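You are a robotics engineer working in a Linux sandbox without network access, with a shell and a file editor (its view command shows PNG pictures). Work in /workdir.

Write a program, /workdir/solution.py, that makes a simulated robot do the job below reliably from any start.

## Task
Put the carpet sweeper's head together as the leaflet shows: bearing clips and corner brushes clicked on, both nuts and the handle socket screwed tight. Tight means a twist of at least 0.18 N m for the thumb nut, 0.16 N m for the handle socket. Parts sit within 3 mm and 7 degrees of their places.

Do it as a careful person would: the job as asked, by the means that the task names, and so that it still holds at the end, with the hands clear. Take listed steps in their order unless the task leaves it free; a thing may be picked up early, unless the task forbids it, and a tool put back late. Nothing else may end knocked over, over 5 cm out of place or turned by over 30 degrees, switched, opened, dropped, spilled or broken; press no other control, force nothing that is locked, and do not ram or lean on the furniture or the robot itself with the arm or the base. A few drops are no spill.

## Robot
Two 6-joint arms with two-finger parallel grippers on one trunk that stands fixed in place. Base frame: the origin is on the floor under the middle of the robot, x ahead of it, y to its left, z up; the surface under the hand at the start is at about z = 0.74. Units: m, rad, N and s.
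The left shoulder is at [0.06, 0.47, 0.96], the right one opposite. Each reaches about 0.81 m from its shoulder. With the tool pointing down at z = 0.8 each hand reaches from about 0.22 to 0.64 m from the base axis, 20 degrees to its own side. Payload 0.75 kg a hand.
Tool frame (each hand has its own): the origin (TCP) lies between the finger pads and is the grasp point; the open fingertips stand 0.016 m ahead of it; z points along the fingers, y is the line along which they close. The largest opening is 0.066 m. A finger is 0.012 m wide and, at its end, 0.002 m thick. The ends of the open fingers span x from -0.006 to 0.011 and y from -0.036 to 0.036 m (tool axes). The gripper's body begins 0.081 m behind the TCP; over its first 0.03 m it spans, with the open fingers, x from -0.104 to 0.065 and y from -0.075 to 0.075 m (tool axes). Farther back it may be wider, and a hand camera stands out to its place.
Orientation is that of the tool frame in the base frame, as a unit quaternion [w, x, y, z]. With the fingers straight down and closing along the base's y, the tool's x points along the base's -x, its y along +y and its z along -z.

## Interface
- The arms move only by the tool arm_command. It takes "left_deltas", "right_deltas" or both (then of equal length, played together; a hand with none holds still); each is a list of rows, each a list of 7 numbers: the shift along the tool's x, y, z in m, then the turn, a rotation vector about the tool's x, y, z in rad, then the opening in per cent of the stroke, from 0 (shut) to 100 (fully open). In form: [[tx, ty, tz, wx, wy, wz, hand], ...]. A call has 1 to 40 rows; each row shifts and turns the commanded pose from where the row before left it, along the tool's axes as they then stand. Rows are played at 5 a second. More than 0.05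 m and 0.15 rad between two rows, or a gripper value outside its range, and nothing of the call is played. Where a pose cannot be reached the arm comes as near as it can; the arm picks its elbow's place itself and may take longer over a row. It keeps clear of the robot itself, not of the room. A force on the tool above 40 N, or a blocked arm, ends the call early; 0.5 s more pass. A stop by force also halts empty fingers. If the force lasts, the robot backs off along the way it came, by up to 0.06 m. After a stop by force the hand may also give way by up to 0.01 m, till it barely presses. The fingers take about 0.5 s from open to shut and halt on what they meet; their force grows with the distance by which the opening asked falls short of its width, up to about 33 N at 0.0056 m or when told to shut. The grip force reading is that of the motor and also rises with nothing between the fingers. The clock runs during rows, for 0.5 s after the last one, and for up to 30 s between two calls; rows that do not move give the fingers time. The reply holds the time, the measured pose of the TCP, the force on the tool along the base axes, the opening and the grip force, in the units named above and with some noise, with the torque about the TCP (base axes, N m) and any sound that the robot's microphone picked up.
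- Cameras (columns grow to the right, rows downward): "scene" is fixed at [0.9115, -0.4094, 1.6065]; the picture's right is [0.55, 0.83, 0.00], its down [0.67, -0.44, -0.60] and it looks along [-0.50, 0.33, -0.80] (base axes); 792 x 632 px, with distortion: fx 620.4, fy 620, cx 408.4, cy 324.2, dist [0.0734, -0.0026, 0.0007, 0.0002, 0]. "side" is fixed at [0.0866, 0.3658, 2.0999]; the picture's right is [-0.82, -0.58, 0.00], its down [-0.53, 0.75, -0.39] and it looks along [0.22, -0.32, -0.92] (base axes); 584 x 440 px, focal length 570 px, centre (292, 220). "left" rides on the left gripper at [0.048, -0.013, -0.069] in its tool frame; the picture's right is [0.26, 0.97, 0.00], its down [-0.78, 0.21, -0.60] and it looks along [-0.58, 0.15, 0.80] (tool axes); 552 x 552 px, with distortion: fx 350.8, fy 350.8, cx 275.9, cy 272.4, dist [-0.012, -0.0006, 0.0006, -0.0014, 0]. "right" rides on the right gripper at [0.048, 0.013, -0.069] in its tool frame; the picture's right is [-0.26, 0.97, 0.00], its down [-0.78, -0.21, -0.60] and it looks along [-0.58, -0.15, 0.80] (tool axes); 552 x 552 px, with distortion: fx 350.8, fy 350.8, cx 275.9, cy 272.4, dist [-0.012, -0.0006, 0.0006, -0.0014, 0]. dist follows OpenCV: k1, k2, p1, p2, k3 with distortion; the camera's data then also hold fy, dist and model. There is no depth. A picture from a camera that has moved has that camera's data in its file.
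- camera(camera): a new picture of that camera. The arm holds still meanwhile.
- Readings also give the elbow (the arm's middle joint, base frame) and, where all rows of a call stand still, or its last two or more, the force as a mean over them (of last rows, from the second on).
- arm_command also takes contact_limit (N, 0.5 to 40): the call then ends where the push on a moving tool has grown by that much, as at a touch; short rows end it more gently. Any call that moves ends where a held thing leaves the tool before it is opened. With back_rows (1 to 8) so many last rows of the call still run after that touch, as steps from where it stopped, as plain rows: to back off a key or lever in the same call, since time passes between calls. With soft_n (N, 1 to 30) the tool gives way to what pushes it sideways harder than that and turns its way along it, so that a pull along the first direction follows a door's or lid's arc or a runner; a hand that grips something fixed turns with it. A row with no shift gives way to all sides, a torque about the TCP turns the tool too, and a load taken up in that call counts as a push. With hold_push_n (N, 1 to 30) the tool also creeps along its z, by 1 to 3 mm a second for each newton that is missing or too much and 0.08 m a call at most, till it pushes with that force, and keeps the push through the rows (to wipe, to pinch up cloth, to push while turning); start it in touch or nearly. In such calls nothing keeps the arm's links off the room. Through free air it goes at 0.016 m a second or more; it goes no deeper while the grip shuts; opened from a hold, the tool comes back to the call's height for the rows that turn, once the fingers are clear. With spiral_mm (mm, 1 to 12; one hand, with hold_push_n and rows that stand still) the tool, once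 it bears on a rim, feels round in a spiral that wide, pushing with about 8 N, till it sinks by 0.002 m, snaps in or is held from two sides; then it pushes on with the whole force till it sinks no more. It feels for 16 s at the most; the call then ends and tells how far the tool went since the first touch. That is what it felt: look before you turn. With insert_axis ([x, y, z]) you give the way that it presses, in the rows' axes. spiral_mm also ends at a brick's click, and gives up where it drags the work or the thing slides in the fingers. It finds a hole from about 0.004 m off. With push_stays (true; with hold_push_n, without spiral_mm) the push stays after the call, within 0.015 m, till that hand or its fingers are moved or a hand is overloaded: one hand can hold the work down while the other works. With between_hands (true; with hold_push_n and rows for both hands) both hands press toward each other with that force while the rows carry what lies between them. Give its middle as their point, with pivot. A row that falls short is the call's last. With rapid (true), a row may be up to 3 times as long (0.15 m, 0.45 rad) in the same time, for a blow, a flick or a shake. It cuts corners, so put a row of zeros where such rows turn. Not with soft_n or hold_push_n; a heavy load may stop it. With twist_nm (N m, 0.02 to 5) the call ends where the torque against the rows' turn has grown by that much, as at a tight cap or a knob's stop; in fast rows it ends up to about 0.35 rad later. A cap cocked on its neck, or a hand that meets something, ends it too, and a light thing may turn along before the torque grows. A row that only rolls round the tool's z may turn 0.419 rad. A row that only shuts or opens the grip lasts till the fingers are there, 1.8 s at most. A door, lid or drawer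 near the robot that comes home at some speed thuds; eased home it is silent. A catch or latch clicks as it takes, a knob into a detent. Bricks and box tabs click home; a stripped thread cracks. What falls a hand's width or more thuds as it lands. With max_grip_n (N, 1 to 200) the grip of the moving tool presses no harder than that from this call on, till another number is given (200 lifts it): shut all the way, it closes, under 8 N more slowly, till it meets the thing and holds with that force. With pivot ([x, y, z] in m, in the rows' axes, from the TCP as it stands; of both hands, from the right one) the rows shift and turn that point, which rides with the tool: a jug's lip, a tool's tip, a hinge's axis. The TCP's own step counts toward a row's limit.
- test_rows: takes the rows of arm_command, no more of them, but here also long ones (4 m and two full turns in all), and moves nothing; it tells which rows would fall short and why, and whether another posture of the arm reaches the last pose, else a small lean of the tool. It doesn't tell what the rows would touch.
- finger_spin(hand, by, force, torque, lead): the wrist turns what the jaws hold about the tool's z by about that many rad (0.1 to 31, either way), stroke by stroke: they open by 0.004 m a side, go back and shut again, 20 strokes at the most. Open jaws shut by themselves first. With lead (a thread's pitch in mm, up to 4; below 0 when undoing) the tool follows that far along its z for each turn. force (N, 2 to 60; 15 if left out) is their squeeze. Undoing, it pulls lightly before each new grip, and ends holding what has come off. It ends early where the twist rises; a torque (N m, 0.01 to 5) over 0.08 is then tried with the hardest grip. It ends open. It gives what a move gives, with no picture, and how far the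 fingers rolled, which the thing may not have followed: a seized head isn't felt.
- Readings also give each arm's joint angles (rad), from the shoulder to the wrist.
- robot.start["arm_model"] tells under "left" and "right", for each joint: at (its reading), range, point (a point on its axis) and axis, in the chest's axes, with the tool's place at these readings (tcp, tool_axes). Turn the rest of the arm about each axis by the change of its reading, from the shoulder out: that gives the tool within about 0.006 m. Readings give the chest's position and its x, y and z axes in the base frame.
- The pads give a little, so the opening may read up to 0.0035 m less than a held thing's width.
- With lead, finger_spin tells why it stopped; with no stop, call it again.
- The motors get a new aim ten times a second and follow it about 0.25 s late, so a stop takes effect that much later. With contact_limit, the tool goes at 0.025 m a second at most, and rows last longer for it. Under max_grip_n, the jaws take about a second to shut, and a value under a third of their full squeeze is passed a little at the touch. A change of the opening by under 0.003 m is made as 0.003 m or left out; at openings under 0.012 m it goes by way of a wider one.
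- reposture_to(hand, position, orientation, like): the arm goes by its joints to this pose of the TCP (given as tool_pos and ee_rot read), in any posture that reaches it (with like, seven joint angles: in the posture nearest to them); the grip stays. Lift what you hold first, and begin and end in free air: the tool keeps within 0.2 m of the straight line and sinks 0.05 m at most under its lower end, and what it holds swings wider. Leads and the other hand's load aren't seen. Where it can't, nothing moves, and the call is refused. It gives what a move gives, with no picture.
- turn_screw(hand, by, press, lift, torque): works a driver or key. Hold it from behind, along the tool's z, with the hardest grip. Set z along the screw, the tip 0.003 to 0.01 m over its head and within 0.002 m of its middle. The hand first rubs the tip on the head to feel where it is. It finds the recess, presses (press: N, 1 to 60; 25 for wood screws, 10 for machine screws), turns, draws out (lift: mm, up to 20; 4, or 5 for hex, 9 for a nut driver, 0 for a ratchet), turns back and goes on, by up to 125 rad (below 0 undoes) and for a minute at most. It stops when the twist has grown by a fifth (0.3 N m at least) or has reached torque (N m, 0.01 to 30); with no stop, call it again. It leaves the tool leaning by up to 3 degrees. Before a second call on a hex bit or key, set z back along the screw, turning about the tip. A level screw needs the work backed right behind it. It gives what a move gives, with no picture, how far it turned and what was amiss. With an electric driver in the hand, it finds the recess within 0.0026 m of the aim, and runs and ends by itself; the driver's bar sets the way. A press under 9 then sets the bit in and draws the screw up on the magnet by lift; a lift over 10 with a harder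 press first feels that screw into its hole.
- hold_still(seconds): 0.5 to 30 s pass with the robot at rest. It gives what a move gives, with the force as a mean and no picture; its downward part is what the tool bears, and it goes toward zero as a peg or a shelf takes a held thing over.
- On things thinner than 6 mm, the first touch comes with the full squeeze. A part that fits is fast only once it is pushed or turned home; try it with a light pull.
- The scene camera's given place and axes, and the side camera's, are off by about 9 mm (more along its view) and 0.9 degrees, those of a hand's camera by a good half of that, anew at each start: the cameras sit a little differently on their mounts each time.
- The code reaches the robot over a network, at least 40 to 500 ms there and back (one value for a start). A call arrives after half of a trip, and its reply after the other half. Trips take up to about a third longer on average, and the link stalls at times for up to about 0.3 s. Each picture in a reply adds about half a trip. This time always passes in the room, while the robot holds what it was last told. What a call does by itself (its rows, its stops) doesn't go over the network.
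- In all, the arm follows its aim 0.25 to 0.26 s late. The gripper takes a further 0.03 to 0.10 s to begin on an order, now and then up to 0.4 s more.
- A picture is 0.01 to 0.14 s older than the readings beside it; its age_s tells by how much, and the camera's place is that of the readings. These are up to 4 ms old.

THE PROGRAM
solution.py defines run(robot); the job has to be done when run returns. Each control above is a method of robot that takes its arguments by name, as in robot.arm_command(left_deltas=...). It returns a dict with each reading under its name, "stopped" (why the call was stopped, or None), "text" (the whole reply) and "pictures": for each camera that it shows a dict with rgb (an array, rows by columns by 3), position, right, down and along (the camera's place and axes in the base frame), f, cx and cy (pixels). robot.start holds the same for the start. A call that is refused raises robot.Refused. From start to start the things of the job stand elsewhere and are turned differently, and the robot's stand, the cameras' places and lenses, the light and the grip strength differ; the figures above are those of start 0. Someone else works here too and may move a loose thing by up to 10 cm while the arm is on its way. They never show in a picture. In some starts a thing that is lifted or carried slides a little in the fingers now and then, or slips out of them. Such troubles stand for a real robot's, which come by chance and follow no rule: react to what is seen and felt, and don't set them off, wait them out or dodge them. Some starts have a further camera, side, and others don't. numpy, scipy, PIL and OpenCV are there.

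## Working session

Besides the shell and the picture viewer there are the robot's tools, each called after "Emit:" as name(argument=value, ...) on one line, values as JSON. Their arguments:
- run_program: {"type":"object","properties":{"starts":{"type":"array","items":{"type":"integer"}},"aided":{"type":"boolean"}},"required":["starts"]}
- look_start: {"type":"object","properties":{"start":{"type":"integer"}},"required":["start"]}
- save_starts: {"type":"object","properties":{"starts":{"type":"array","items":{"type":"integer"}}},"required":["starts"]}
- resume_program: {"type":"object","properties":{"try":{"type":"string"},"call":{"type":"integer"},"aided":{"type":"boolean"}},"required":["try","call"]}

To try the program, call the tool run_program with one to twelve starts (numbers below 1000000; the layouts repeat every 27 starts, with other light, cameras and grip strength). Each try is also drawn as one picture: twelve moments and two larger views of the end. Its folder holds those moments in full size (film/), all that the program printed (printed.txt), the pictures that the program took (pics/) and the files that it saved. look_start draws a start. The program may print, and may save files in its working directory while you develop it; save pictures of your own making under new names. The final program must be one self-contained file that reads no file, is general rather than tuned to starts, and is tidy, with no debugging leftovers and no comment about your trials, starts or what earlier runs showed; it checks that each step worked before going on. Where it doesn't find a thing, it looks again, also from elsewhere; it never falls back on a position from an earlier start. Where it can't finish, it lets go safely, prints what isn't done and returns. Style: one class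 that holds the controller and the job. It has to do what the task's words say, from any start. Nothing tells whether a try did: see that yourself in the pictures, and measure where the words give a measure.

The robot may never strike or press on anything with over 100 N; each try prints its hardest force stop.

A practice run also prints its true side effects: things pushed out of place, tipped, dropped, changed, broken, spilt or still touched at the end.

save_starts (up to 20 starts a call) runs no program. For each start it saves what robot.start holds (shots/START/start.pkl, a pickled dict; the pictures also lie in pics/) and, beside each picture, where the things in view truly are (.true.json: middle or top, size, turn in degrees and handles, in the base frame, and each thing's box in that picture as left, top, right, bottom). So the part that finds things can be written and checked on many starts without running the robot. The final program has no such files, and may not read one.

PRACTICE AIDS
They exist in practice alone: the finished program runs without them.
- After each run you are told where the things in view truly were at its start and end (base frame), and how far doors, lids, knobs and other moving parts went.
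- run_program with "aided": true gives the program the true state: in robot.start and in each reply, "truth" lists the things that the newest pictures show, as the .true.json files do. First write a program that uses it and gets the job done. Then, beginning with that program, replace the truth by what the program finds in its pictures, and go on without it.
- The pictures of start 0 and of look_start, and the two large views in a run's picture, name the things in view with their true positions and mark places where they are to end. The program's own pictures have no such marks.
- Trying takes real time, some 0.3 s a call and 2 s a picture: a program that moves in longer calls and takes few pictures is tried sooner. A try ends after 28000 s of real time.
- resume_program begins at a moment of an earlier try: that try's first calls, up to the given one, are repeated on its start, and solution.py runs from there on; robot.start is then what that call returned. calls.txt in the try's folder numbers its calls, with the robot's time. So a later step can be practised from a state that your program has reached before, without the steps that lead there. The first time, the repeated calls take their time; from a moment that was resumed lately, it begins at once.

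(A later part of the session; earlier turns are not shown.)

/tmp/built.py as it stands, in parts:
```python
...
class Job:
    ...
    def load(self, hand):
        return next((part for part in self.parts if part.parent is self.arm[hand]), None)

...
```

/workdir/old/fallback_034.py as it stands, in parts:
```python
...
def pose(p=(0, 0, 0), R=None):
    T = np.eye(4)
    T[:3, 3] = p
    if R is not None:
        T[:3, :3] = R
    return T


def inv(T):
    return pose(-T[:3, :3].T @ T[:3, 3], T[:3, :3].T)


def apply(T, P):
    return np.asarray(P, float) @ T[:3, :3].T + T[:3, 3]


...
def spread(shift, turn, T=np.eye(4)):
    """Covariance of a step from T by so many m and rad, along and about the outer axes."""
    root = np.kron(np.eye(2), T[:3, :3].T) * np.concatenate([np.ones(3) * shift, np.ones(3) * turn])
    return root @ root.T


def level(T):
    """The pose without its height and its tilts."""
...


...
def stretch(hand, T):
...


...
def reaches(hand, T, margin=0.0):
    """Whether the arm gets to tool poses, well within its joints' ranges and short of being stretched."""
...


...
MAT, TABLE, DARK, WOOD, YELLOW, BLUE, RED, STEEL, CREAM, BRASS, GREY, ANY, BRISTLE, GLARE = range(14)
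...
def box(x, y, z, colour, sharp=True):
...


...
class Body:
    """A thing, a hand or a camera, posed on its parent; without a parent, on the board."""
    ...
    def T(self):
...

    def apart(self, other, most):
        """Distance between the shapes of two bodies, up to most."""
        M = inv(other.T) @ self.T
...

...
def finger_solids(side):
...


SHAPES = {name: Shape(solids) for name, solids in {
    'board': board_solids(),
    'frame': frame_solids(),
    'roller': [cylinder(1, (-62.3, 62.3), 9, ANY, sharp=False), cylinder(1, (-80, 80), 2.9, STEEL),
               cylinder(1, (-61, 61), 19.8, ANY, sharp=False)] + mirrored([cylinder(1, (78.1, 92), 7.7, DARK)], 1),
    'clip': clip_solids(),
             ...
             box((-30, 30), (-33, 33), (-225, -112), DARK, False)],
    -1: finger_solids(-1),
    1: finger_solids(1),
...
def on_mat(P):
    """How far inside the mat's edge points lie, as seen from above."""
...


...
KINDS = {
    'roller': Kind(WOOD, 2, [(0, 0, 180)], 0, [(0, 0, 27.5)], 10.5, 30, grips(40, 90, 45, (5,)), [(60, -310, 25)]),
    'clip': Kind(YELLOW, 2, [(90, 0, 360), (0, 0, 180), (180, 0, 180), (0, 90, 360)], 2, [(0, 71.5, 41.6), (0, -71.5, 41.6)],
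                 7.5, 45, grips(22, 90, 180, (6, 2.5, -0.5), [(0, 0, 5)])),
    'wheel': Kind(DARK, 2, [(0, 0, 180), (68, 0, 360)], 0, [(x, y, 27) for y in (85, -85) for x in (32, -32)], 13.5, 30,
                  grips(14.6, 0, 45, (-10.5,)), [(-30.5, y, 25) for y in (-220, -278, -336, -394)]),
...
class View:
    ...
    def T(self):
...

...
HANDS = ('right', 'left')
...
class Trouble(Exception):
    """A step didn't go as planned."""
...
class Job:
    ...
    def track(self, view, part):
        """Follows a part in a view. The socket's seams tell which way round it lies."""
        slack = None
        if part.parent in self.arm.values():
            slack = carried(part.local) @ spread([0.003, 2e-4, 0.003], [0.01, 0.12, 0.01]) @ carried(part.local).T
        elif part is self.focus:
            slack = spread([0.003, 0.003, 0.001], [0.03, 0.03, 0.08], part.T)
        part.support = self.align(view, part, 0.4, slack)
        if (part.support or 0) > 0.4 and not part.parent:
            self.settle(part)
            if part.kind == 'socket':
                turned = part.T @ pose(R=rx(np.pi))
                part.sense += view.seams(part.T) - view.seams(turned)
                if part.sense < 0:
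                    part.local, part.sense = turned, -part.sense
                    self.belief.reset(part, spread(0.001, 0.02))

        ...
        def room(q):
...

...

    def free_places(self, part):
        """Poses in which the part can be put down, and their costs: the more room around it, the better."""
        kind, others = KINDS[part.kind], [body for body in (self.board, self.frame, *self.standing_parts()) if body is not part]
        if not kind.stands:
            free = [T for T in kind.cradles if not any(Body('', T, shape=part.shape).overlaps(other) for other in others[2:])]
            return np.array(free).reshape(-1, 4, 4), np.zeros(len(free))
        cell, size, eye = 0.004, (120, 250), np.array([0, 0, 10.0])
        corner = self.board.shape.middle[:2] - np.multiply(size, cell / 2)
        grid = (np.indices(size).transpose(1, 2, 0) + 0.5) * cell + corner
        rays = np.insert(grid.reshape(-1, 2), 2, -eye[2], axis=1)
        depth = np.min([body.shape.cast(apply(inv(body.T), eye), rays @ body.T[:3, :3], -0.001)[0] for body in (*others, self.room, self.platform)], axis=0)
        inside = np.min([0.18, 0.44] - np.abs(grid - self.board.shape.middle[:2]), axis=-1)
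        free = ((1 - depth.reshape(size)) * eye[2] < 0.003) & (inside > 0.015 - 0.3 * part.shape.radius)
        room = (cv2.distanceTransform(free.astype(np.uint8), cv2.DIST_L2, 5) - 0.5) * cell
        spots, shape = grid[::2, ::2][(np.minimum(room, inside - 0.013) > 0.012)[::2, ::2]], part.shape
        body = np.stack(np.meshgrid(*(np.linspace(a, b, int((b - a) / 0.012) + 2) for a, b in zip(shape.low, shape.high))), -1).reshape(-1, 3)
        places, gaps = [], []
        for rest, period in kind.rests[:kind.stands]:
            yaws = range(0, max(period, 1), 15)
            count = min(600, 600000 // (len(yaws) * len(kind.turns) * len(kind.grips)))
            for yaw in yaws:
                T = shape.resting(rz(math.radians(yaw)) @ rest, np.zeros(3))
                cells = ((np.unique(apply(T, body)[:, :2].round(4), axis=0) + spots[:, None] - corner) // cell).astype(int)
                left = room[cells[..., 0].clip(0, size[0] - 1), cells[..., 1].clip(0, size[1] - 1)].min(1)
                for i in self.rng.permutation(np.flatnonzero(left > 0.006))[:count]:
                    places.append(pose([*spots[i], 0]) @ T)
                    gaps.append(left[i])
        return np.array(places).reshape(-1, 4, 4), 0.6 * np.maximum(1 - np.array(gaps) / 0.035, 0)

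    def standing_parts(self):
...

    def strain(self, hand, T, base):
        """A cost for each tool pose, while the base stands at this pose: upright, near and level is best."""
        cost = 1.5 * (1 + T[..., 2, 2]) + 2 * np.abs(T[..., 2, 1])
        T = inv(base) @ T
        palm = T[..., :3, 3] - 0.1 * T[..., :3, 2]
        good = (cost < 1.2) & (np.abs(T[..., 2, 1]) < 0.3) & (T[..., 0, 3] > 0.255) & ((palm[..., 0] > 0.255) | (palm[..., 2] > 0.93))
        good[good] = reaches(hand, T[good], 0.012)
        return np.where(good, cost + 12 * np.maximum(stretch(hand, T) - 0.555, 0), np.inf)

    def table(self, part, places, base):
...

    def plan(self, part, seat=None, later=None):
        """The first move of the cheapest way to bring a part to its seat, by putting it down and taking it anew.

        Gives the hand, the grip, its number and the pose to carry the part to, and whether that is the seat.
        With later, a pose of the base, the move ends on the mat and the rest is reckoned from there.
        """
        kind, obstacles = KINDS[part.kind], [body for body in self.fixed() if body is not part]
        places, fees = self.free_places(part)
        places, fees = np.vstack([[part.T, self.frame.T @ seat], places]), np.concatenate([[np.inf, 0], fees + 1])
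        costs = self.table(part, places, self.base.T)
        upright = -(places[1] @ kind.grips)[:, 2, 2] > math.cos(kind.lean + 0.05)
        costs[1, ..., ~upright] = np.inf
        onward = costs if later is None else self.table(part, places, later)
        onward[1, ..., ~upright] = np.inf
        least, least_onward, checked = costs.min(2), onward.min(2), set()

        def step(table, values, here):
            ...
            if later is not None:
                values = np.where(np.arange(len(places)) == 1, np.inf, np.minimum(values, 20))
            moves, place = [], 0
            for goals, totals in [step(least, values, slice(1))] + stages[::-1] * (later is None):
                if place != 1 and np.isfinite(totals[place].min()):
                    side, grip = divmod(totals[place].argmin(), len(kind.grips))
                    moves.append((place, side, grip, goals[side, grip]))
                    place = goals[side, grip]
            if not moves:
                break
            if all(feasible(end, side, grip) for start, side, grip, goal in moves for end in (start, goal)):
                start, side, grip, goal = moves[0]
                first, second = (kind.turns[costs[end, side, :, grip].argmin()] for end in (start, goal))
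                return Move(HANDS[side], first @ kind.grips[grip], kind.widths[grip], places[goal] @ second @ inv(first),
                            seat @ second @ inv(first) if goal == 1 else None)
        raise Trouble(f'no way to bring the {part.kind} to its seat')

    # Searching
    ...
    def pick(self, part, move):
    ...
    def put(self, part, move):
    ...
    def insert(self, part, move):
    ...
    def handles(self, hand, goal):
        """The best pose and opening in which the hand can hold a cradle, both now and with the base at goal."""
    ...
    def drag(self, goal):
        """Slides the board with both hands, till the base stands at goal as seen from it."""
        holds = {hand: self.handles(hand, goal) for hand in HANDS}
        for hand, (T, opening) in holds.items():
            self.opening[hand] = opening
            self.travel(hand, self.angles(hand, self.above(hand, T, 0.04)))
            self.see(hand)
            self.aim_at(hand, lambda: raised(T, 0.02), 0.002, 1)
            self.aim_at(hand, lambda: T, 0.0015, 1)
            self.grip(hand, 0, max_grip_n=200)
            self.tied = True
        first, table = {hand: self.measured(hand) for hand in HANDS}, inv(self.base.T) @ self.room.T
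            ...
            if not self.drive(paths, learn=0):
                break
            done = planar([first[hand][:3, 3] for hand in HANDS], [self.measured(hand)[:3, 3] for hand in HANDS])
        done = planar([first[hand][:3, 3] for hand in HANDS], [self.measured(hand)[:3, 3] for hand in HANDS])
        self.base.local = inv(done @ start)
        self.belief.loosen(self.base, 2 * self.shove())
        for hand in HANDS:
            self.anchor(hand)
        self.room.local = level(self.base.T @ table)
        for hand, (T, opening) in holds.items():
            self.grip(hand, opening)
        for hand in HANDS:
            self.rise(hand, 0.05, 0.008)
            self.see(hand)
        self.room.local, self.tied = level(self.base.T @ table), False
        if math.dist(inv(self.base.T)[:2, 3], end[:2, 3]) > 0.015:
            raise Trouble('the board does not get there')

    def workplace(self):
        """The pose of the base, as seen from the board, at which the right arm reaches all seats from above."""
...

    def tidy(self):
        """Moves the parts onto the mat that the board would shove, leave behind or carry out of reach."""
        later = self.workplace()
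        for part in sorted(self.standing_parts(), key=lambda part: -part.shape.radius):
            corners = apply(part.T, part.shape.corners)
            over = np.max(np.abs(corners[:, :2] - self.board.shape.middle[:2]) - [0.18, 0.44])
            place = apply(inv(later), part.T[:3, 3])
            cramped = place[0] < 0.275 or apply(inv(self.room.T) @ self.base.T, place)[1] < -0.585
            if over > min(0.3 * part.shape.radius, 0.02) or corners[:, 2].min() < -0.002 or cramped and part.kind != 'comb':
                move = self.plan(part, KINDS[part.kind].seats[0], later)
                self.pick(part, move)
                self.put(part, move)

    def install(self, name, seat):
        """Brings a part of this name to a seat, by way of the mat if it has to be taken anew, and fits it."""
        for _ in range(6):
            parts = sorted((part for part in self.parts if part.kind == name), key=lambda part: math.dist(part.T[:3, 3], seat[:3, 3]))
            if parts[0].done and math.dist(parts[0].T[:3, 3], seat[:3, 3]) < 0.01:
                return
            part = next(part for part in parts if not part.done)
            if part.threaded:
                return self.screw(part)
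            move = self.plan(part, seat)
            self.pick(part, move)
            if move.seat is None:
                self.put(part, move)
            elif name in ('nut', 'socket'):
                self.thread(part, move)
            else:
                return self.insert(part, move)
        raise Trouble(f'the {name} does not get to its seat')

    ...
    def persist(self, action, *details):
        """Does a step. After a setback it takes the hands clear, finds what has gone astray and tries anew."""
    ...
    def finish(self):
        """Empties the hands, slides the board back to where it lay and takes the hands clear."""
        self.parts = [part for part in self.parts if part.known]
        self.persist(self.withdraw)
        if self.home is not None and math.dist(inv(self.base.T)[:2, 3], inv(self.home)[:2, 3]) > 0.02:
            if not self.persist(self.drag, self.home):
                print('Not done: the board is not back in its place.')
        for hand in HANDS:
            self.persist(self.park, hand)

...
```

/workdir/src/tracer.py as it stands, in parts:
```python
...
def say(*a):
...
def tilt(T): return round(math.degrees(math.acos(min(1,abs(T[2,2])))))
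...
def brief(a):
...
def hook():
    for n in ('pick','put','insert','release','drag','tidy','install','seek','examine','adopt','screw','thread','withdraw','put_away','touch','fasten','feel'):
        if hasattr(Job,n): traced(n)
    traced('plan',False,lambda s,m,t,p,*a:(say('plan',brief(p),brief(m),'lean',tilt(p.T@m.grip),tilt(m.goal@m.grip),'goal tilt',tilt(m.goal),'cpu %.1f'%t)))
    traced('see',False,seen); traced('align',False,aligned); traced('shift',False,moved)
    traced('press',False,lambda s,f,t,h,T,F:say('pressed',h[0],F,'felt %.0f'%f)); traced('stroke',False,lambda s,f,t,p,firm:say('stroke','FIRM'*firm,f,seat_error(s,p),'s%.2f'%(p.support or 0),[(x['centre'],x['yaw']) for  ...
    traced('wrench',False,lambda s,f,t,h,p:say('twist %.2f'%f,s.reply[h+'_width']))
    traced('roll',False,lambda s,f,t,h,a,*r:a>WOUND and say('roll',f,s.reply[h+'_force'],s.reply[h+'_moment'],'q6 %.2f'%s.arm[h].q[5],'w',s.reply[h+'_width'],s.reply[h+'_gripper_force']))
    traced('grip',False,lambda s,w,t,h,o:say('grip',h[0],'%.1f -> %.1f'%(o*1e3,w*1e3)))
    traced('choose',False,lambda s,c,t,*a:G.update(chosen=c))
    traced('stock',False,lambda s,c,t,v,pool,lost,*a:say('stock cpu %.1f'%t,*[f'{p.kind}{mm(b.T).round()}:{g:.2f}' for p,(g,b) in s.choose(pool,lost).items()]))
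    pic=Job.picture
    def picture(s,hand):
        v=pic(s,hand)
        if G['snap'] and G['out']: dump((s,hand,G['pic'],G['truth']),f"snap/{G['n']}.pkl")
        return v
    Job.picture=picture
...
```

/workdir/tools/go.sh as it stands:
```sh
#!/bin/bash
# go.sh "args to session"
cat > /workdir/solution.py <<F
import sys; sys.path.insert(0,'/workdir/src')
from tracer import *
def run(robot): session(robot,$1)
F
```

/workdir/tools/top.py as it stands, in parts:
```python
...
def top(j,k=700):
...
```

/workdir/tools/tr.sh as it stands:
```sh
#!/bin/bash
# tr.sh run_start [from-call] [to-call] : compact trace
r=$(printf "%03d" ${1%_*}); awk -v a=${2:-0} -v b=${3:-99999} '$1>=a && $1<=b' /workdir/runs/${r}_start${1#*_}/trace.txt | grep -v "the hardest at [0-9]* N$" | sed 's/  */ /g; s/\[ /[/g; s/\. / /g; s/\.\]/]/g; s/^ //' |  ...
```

```bash
cd /workdir; python - <<'F'
import sys,glob; sys.path[:0]=['src','tools']
from snap import *
L={}
for f in sorted(glob.glob('runs/*/snap/step1.pkl')):
    s=int(f.split('start')[1].split('/')[0].split('_')[0]); L[s%27]=f.split('/')[1]
print(L)
seen={}
for f in sorted(glob.glob('runs/033_start102/snap/[0-9]*.pkl'),key=lambda f:int(f.split('/')[-1][:-4]))[:40]:
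    for x in load(f)[3]:
        if 'clip' in x['name']: seen[tuple(x['centre'])]=(x['yaw'],x['tilt'],f.split('/')[-1])
print(seen)
F
W=200 tools/tr.sh 33_102 0 30 | cut -c1-160; ls runs/033_start102/snap | sort -n | head -30 | tr '\n' ' '
```

```text
{8: '033_start116', 0: '023_start0', 5: '023_start5', 7: '023_start7', 20: '033_start101', 21: '033_start102', 22: '033_start103', 23: '033_start104', 25: '033_start106', 1: '033_start109', 2: '033_start110', 3: '033_start111', 6: '033_start114'}
{(0.484, -0.23, 0.752): (-34.0, 90, '123.pkl'), (0.724, -0.259, 0.752): (-106.0, 90, '123.pkl')}
4 2 seek
8 12 see r b0.63 f0.70 
8 12 stock cpu 3.4 clip[-126 -255 4]:1.71 socket[-193 -187 12]:1.46 brush[-220 -317 11]:1.38 wheel[-30 -220 25]:1.34 roller[60 -310 25]:1.27 clip[114 -284 4]:1.
8 12 adopt wheel [-30 -220 25] 0.0007
8 12 adopt roller [60 -310 25] 0.0007
8 12 adopt wheel [-30 -336 25] 0.0007
8 12 adopt wheel [-30 -278 25] 0.0007
8 12 adopt wheel [-30 -394 25] 0.0007
8 12 examine clip [-126 -255 4]
11 19 see r b0.75 f0.73 
11 19 adopt clip [-126 -255 4] 
11 19 examine socket [-193 -187 12]
14 24 see r b0.72 f0.69 
14 24 adopt socket [-193 -187 12] 
14 24 examine brush [-220 -317 11]
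17 29 see r b0.76 f0.72 
17 29 adopt brush [-220 -317 10] 
17 29 examine clip [114 -284 4]
20 38 see r b0.72 f0.71 
20 38 adopt clip [114 -282 0] 
23 45 see r b0.73 f0.00 
23 45 stock cpu 0.9 brush[-107 -332 11]:1.32
23 45 examine brush [-107 -332 11]
26 52 see r b0.69 f0.00 
26 52 adopt brush [-107 -332 11] 
29 57 see r b0.71 f0.69 
29 57 stock cpu 0.8 yoke[-145 -60 27]:1.15 nut[-250 -22 -0]:1.05
29 57 adopt yoke [-145 -60 27] 0.0007
29 57 examine nut [-250 -22 -0]
step1.pkl 3.pkl 4.pkl 8.pkl 11.pkl 14.pkl 17.pkl 20.pkl 23.pkl 26.pkl 29.pkl 32.pkl 35.pkl 38.pkl 41.pkl 44.pkl 47.pkl 50.pkl 54.pkl 58.pkl 61.pkl 64.pkl 67.pkl 70.pkl 72.pkl 74.pkl 79.pkl 81.pkl 85.pkl 89.pkl 
```

```bash
cd /workdir; cat src/detect.py; sed -n 60,133p src/shapes.py
```

```text
import copy
from vision import *
from models import *


def lying_flat(kind, T, within):
    """The pose in which a part near T lies flat on the mat or on the table; None if that is too far from T."""
    shape, rests = SHAPES[kind], KINDS[kind].rests[:KINDS[kind].stands]
    ups = np.array([rest[2] @ turn[:3, :3] for rest, _ in rests for turn in KINDS[kind].turns]).reshape(-1, 3)
    if np.max(ups @ T[2, :3], initial=0) > 0.98:
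        R = rot(np.cross(T[:3, :3] @ ups[np.argmax(ups @ T[2, :3])], UP)) @ T[:3, :3]
        flat = shape.resting(R, [*T[:2, 3], 0 if on_mat(T[:3, 3]) > 0 else -0.008])
        if np.abs(apply(flat - T, shape.corners)[:, 2]).max() < within:
            return flat


class Search:
    """Looks in a view for parts, among what the known bodies don't explain."""

    def __init__(self, view, bodies):
        self.view, self.bodies, self.maps = copy.copy(view), [Body(body.kind, body.T, shape=body.shape) for body in bodies], {}
        self.view.lens = Body('lens', view.T)
        rays = view.rays(view.grid(4))
        depth, colour = view.cast(bodies, rays)
        rows = len(range(2, view.size[1], 4))
        self.depth = np.minimum(depth, 5).reshape(rows, -1)
        self.spot = view.T[:3, 3] + rays.reshape(rows, -1, 3) * self.depth[..., None]
        self.like = [likeness(view.hue, c) for c in range(GLARE)]
        for c in (YELLOW, BRASS):
            self.like[c] = np.maximum(self.like[c], likeness(view.hue, GLARE))
        self.known = np.max(self.like, axis=0) - 2
        for c in np.unique(colour):
            where = cv2.dilate((colour == c).reshape(rows, -1).astype(np.uint8), np.ones((2, 2)))
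            where = cv2.resize(where, tuple(view.size), interpolation=cv2.INTER_NEAREST) > 0
            self.known[where] = np.maximum(self.known, self.like[c])[where]
        self.like[ANY] = np.max(self.like[DARK:], axis=0) - 1

    def odds(self, colour):
        """For each pixel, how much better this colour explains it than the known bodies do."""
        if colour not in self.maps:
            self.maps[colour] = np.clip(self.like[colour] - self.known, 0 if colour == BRISTLE else -2, 2)
        return self.maps[colour]

    def paint(self, kind, T, shifts):
        """How well the colours suit a part at T, moved by each of the shifts in pixels: 1 at best."""
        view, shape = self.view, SHAPES[kind]
        corners = view.project(apply(T, shape.corners))
        uv = corners.min(0) + np.ptp(corners, axis=0) * (np.mgrid[-3:19, -3:19].reshape(2, -1).T + 0.5) / 16
        depth, colour = view.cast([Body(kind, T, shape=shape)], view.rays(uv))
        inside = np.isfinite(depth)
        rim = (cv2.dilate(inside.reshape(22, 22).astype(np.uint8), np.ones((5, 5))).ravel() > 0) & ~inside
        at = uv + shifts[:, None]
        cell = np.clip(at // 4, 0, np.array(self.depth.shape[::-1]) - 1).astype(int)
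        seen = view.shows(at) & (rim | (self.depth[cell[..., 1], cell[..., 0]] > depth - 0.015))
        worth = -1.3 * rim * np.maximum(sample(self.odds(KINDS[kind].colour), at), 0)
        for c in np.unique(colour[inside]):
            k = inside & (colour == c)
            worth[:, k] = sample(self.odds(c), at[:, k])
        return (worth * seen).sum(1) / (2 * inside.sum() + 1)

    def seeds(self, kind, wanted):
        """Pixels around which there is most of the part's colour, and the height of what lies behind them."""
        size = np.sort(SHAPES[kind].high - SHAPES[kind].low) * self.view.f[0] / np.median(self.depth) / 4
        heat = cv2.resize(np.maximum(self.odds(KINDS[kind].colour), -0.3), self.depth.shape[::-1], interpolation=cv2.INTER_AREA)
        heat = cv2.GaussianBlur(heat, (0, 0), min(0.28 * math.sqrt(size[1] * size[2]), 20))
        peaks = np.argwhere((heat == cv2.dilate(heat, np.ones((5, 5)))) & (heat > 0.12) & wanted(self.spot) & (self.spot[..., 2] < 0.1))
        return [(peak[::-1] * 4.0 + 2, self.spot[(*peak, 2)]) for peak in sorted(peaks, key=lambda peak: -heat[tuple(peak)])]

    def guesses(self, kind, seed, level):
        """Poses in which the part may lie around a pixel, for each of its ways to rest or to lean; the best first."""
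        view, shape, eye = self.view, SHAPES[kind], self.view.T[:3, 3]

        def placed(uv, R, tops):
            ray = view.rays(uv[None])[0]
            for top in tops:
                point = eye + ray * (top - (shape.corners @ R[2]).min() - eye[2]) / min(ray[2], -0.1)
                if on_mat(point) > 0:
                    break
            return pose(point, R)

        ways = [(rest, period, np.eye(3), (0, -0.008) if level < 0.03 else (level,)) for rest, period in KINDS[kind].rests]
        point = placed(seed, ways[0][0], (0,))[:3, 3]
        if abs(on_mat(point) + shape.radius / 3) < 0.6 * shape.radius + 0.006:
            outward = unit([on_mat(point) - on_mat(point + 1e-4 * axis) for axis in np.eye(3)])
            most = math.asin(min(0.8, 0.02 / shape.radius))
            ways += [(*ways[0][:2], rot(np.cross(UP, outward) * tilt), (-0.008,)) for tilt in np.linspace(most, 0.1, int(most / 0.14) + 1)]
        for rest, period, lean, tops in ways:
            found = []
            for yaw in range(0, max(period, 1), 20 if shape.radius < 0.05 else 10):
                R, uv = lean @ rz(math.radians(yaw)) @ rest, seed
                for reach in (0.6, 0.15):
                    T = placed(uv, R, tops)
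                    shifts = np.mgrid[-3:4, -3:4].reshape(2, -1).T / 3 * reach * shape.radius * view.f / math.dist(eye, T[:3, 3])
                    scores = self.paint(kind, T, shifts)
                    uv = uv + shifts[scores.argmax()]
                found.append((scores.max(), placed(uv, R, tops)))
            yield sorted(found, key=lambda guess: -guess[0])

    def find(self, kind, wanted, count=3, care=2):
        """Likely poses of such a part at the wanted spots, each after its grade; the best first."""
        found = []
        for seed, level in self.seeds(kind, wanted)[:count]:
            guesses = [guess for way in self.guesses(kind, seed, level) for guess in way[:care]]
            least = max(0.03, max(guess[0] for guess in guesses) - 0.15 * care)
            graded = [self.grade(kind, T) for score, T in guesses if score > least]
            found += sorted(graded, key=lambda g: -g[0])[:care - 1]
        return sorted(found, key=lambda g: -g[0])

    def grade(self, kind, T):
        """Fits a part near T. Its grade is the sum of how well its edges and its colours agree, each up to 1.

        Away from the mat's edge, lying flat is likelier than any other pose.
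        """
        shape, flat = SHAPES[kind], lying_flat(kind, T, 0.002)
        slack = 0.002 + 0.03 * shape.radius
        leans = abs(on_mat(T[:3, 3])) < shape.radius and abs(KINDS[kind].rests[0][0][2] @ T[2, :3]) > 0.55
        tries = [(T, spread([slack, slack, 0.0015], [0.07, 0.07, 0.1], T), 0.04 if leans else 0.2)]
        if flat is not None:
            tries.append((flat, spread([slack, slack, 6e-4], [0.008, 0.008, 0.1], flat), 0))
        graded = []
        for T, doubt, odd in tries:
            step, _, support = self.view.fit(Body(kind, T, shape=shape), self.bodies, doubt)
            T = T @ step_of(step)
            graded.append(((support or 0) + self.paint(kind, T, np.zeros((1, 2)))[0] - odd, T))
        return max(graded, key=lambda g: g[0])
        keep = np.array([s[2] for s in solids])[number] & ~seam & ~buried
        self.point, self.tangent, self.crease = P[keep], tangent[keep], crease[keep]
        self.faces = a[keep], b[keep]
        cell = np.unique(np.floor(P[~buried] / 0.003), axis=0, return_index=True)[1]
        self.skin = P[~buried][cell]

    def _outside(self, P):
        """How far each point lies outside of each solid."""
        return np.maximum.reduceat(P.astype(np.float32) @ self.planes[:, :3].T + self.planes[:, 3], self.first, axis=1)

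    def _filling(self, P):
        d = self._outside(P)
        return np.where(d.min(1) < 0, self.colour[d.argmin(1)], -1)

    def distance(self, P, most):
        """Least distance of the points from the shape, up to most; negative within it."""
        P = P[np.all((P > self.low - most) & (P < self.high + most), axis=1)]
        return min(most, float(self._outside(P).min())) if len(P) else most

    def resting(self, R, at):
        """Its pose when it lies on a level top at this point, turned by R."""
        return pose(np.subtract(at, [0, 0, (self.corners @ R[2]).min()]), R)

    def outline(self, eye):
        """Which edge points are on a crease or a rim as seen from eye."""
        a, b = (((eye - self.point) * n).sum(1) > 0 for n in self.faces)
        return np.flatnonzero((a != b) | (self.crease & a))

    def cast(self, eye, rays, shrink=0.0):
        """For each ray, how many of its lengths away it meets the shape, and the colour there."""
        rays = np.where(np.abs(rays) < 1e-9, 1e-9, rays)
        depth, colour = np.full(len(rays), np.inf), np.full(len(rays), ANY)
        a, b = (self.low - eye) / rays, (self.high - eye) / rays
        near = np.flatnonzero(np.maximum(np.minimum(a, b).max(1), 0) < np.maximum(a, b).min(1))
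        height = (self.planes @ [*eye, 1] + shrink).astype(np.float32)
        for k in np.array_split(near, -(-len(near) // 1000)) if len(near) else ():
            fall = rays[k].astype(np.float32) @ -self.planes[:, :3].T + np.float32(1e-12)
            t = height / fall
            enter = np.maximum.reduceat(np.where(fall > 0, t, 0), self.first, axis=1)
            leave = np.minimum.reduceat(np.where(fall < 0, t, 1e6), self.first, axis=1)
            enter[(enter >= leave) | (enter <= 0)] = np.inf
            depth[k], colour[k] = enter.min(1), self.colour[enter.argmin(1)]
        return depth, colour


class Body:
    """A thing, a hand or a camera, posed on its parent; without a parent, on the board."""

    def __init__(self, kind, local, parent=None, shape=None):
        self.kind, self.local, self.parent, self.shape = kind, local, parent, shape

    @property
    def T(self):
        return self.parent.T @ self.local if self.parent else self.local

    def apart(self, other, most):
        """Distance between the shapes of two bodies, up to most."""
        M = inv(other.T) @ self.T
        if other.shape.distance(apply(M, [self.shape.middle]), most + self.shape.radius) >= most + self.shape.radius:
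            return most
        return min(other.shape.distance(apply(M, self.shape.skin), most), self.shape.distance(apply(inv(M), other.shape.skin), most))

    def overlaps(self, other):
        """Whether the two bodies can't both be where they are said to be."""
        M = inv(other.T) @ self.T
        return any(np.all(np.abs(apply(N, a.shape.middle) - b.shape.middle) < (b.shape.high - b.shape.low) / 2 + 0.002)
                   for a, b, N in ((self, other, M), (other, self, inv(M))))

    def effect(self):
        """The step of the pose, in its own axes, that a change of each of its unknowns makes."""
        return np.eye(6)

    def correct(self, change):
        self.local = self.local @ step_of(change)
```

```bash
cd /workdir
python - <<'F'
import sys; sys.path.insert(0,'tools'); from sub import sub
sub('sight',"""        elif part is self.focus:
""","""        elif part.threaded:
            slack = spread([3e-4, 3e-4, 0.003], 0.002, part.T)
        elif part is self.focus:
""")
sub('plan',"""    def free_places(self, part):
        \"\"\"Poses in which the part can be put down, and their costs: the more room around it, the better.\"\"\"
        kind, others = KINDS[part.kind], [body for body in (self.board, self.frame, *self.standing_parts()) if body is not part]
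""","""    def free_places(self, part, shunned=()):
        \"\"\"Poses in which the part can be put down, and their costs: the more room around it, the better.\"\"\"
        kind, others = KINDS[part.kind], [body for body in (self.board, self.frame, *self.standing_parts(), *shunned) if body is not part]
""")
sub('plan',"""(T[..., 0, 3] > 0.255) & ((palm[..., 0] > 0.255) | (palm[..., 2] > 0.93))
        good[good] = reaches(hand, T[good], 0.012)
        return np.where(good, cost + 12 * np.maximum(stretch(hand, T) - 0.555, 0), np.inf)
""","""(T[..., 0, 3] > 0.222) & ((palm[..., 0] > 0.255) | (palm[..., 2] > 0.93))
        good[good] = reaches(hand, T[good], 0.012)
        return np.where(good, cost + 12 * np.maximum(stretch(hand, T) - 0.555, 0) + 40 * np.maximum(0.26 - T[..., 0, 3], 0), np.inf)

    def cramped(self, points, base, margin=0.0):
        \"\"\"Whether points of the board are close to the robot or to the wall, while the base stands at this pose.\"\"\"
        points = apply(inv(base), points)
        return (points[..., 0] < 0.265 + margin) | (apply(inv(self.room.T) @ self.base.T, points)[..., 1] < margin - 0.585)
""")
sub('plan',"""    def plan(self, part, seat=None, later=None):""","""    def plan(self, part, seat, later=None, shunned=()):""")
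sub('plan',"""        Gives the hand, the grip, its number and the pose to carry the part to, and whether that is the seat.
        With later, a pose of the base, the move ends on the mat and the rest is reckoned from there.
""","""        None if there is no way. With later, a pose of the base, the move ends on the mat, clear of the shunned bodies,
        and the rest is reckoned from there.
""")
sub('plan',"""        places, fees = self.free_places(part)
        places, fees = np.vstack""","""        places, fees = self.free_places(part, shunned)
        fees += 3 * self.cramped(places[:, :3, 3], self.base.T if later is None else later, 0.01)
        places, fees = np.vstack""")
sub('plan',"""        raise Trouble(f'no way to bring the {part.kind} to its seat')
""","")
sub('plan',"""            if not moves:
                break
""","""            if not moves:
                return None
""")
sub('work',"""        for part in sorted(self.standing_parts(), key=lambda part: -part.shape.radius):
            corners = apply(part.T, part.shape.corners)
            over = np.max(np.abs(corners[:, :2] - self.board.shape.middle[:2]) - [0.18, 0.44])
            place = apply(inv(later), part.T[:3, 3])
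            cramped = place[0] < 0.275 or apply(inv(self.room.T) @ self.base.T, place)[1] < -0.585
            if over > min(0.3 * part.shape.radius, 0.02) or corners[:, 2].min() < -0.002 or cramped and part.kind != 'comb':
                move = self.plan(part, KINDS[part.kind].seats[0], later)
                self.pick(part, move)
                self.put(part, move)
""","""        for part in sorted(self.loose(), key=lambda part: -part.shape.radius):
            corners = apply(part.T, part.shape.corners)
            off = on_mat(corners).min() < -min(0.3 * part.shape.radius, 0.02) or corners[:, 2].min() < -0.002
            if off or self.cramped(part.T[:3, 3], later):
                self.relay(part, later)

    def loose(self):
        \"\"\"The parts that lie about and could as well lie elsewhere on the mat.\"\"\"
        return [part for part in self.standing_parts() if KINDS[part.kind].stands and not part.done and not part.threaded]

    def relay(self, part, later, shunned=()):
        \"\"\"Puts a part down at a better place on the mat, if there is a way.\"\"\"
        move = self.plan(part, KINDS[part.kind].seats[0], later, shunned)
        if move:
            self.pick(part, move)
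            self.put(part, move)
        return bool(move)

    def clear_way(self, part, seat):
        \"\"\"Moves aside what keeps a part from its seat; or else slides the board back and moves the part from there.\"\"\"
        for other in sorted(self.loose(), key=lambda other: part.apart(other, 0.1)):
            if other is not part:
                other.known = False
                move = self.plan(part, seat)
                other.known = True
                if move and self.relay(other, self.base.T, [Body('', T, shape=SHAPES['elbowroom']) for T in (part.T, move.goal)] + [Body('', move.goal, shape=part.shape)]):
                    return
        self.drag(self.home)
        if not self.relay(part, self.workplace()):
            raise Trouble(f'no way to bring the {part.kind} to its seat')
""")
sub('work',"""        for _ in range(6):
            parts =""","""        for _ in range(8):
            self.drag(self.workplace())
            parts =""")
sub('work',"""            move = self.plan(part, seat)
            self.pick(part, move)
            if move.seat is None:""","""            move = self.plan(part, seat)
            if not move:
                self.clear_way(part, seat)
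                continue
            self.pick(part, move)
            if move.seat is None:""")
sub('work',"""        holds = {hand: self.handles(hand, goal) for hand in HANDS}
""","""        if math.dist(inv(self.base.T)[:2, 3], inv(goal)[:2, 3]) < 0.02:
            return
        holds = {hand: self.handles(hand, goal) for hand in HANDS}
""")
sub('work',"""        self.room.local = level(self.base.T @ table)
        for hand, (T, opening)""","""        for part in self.loose():
            if on_mat(part.T[:3, 3]) < 0:
                part.local = level(self.base.T @ table) @ inv(self.room.T) @ part.T
        self.room.local = level(self.base.T @ table)
        for hand, (T, opening)""")
sub('work',"""        if self.home is not None and math.dist(inv(self.base.T)[:2, 3], inv(self.home)[:2, 3]) > 0.02:
            if not self.persist(self.drag, self.home):
                print('Not done: the board is not back in its place.')
""","""        if self.home is not None and not self.persist(self.drag, self.home):
            print('Not done: the board is not back in its place.')
""")
sub('models',"""    -1: finger_solids(-1),""","""    'elbowroom': [box((-35, 35), (-35, 35), (-35, 35), ANY)],
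    -1: finger_solids(-1),""")
sub('tracer',"""(say('plan',brief(p),brief(m),'lean',tilt(p.T@m.grip),tilt(m.goal@m.grip),'goal tilt',tilt(m.goal),'cpu %.1f'%t)))""","""(say('plan',brief(p),*([brief(m),'lean',tilt(p.T@m.grip),tilt(m.goal@m.grip),'goal tilt',tilt(m.goal)] if m else ['NONE']),'cpu %.1f'%t)))""")
sub('tracer',"""'release','drag','tidy',""","""'release','clear_way','tidy',""")
F
tools/go.sh "until=1"
```

```text
(no output)
```

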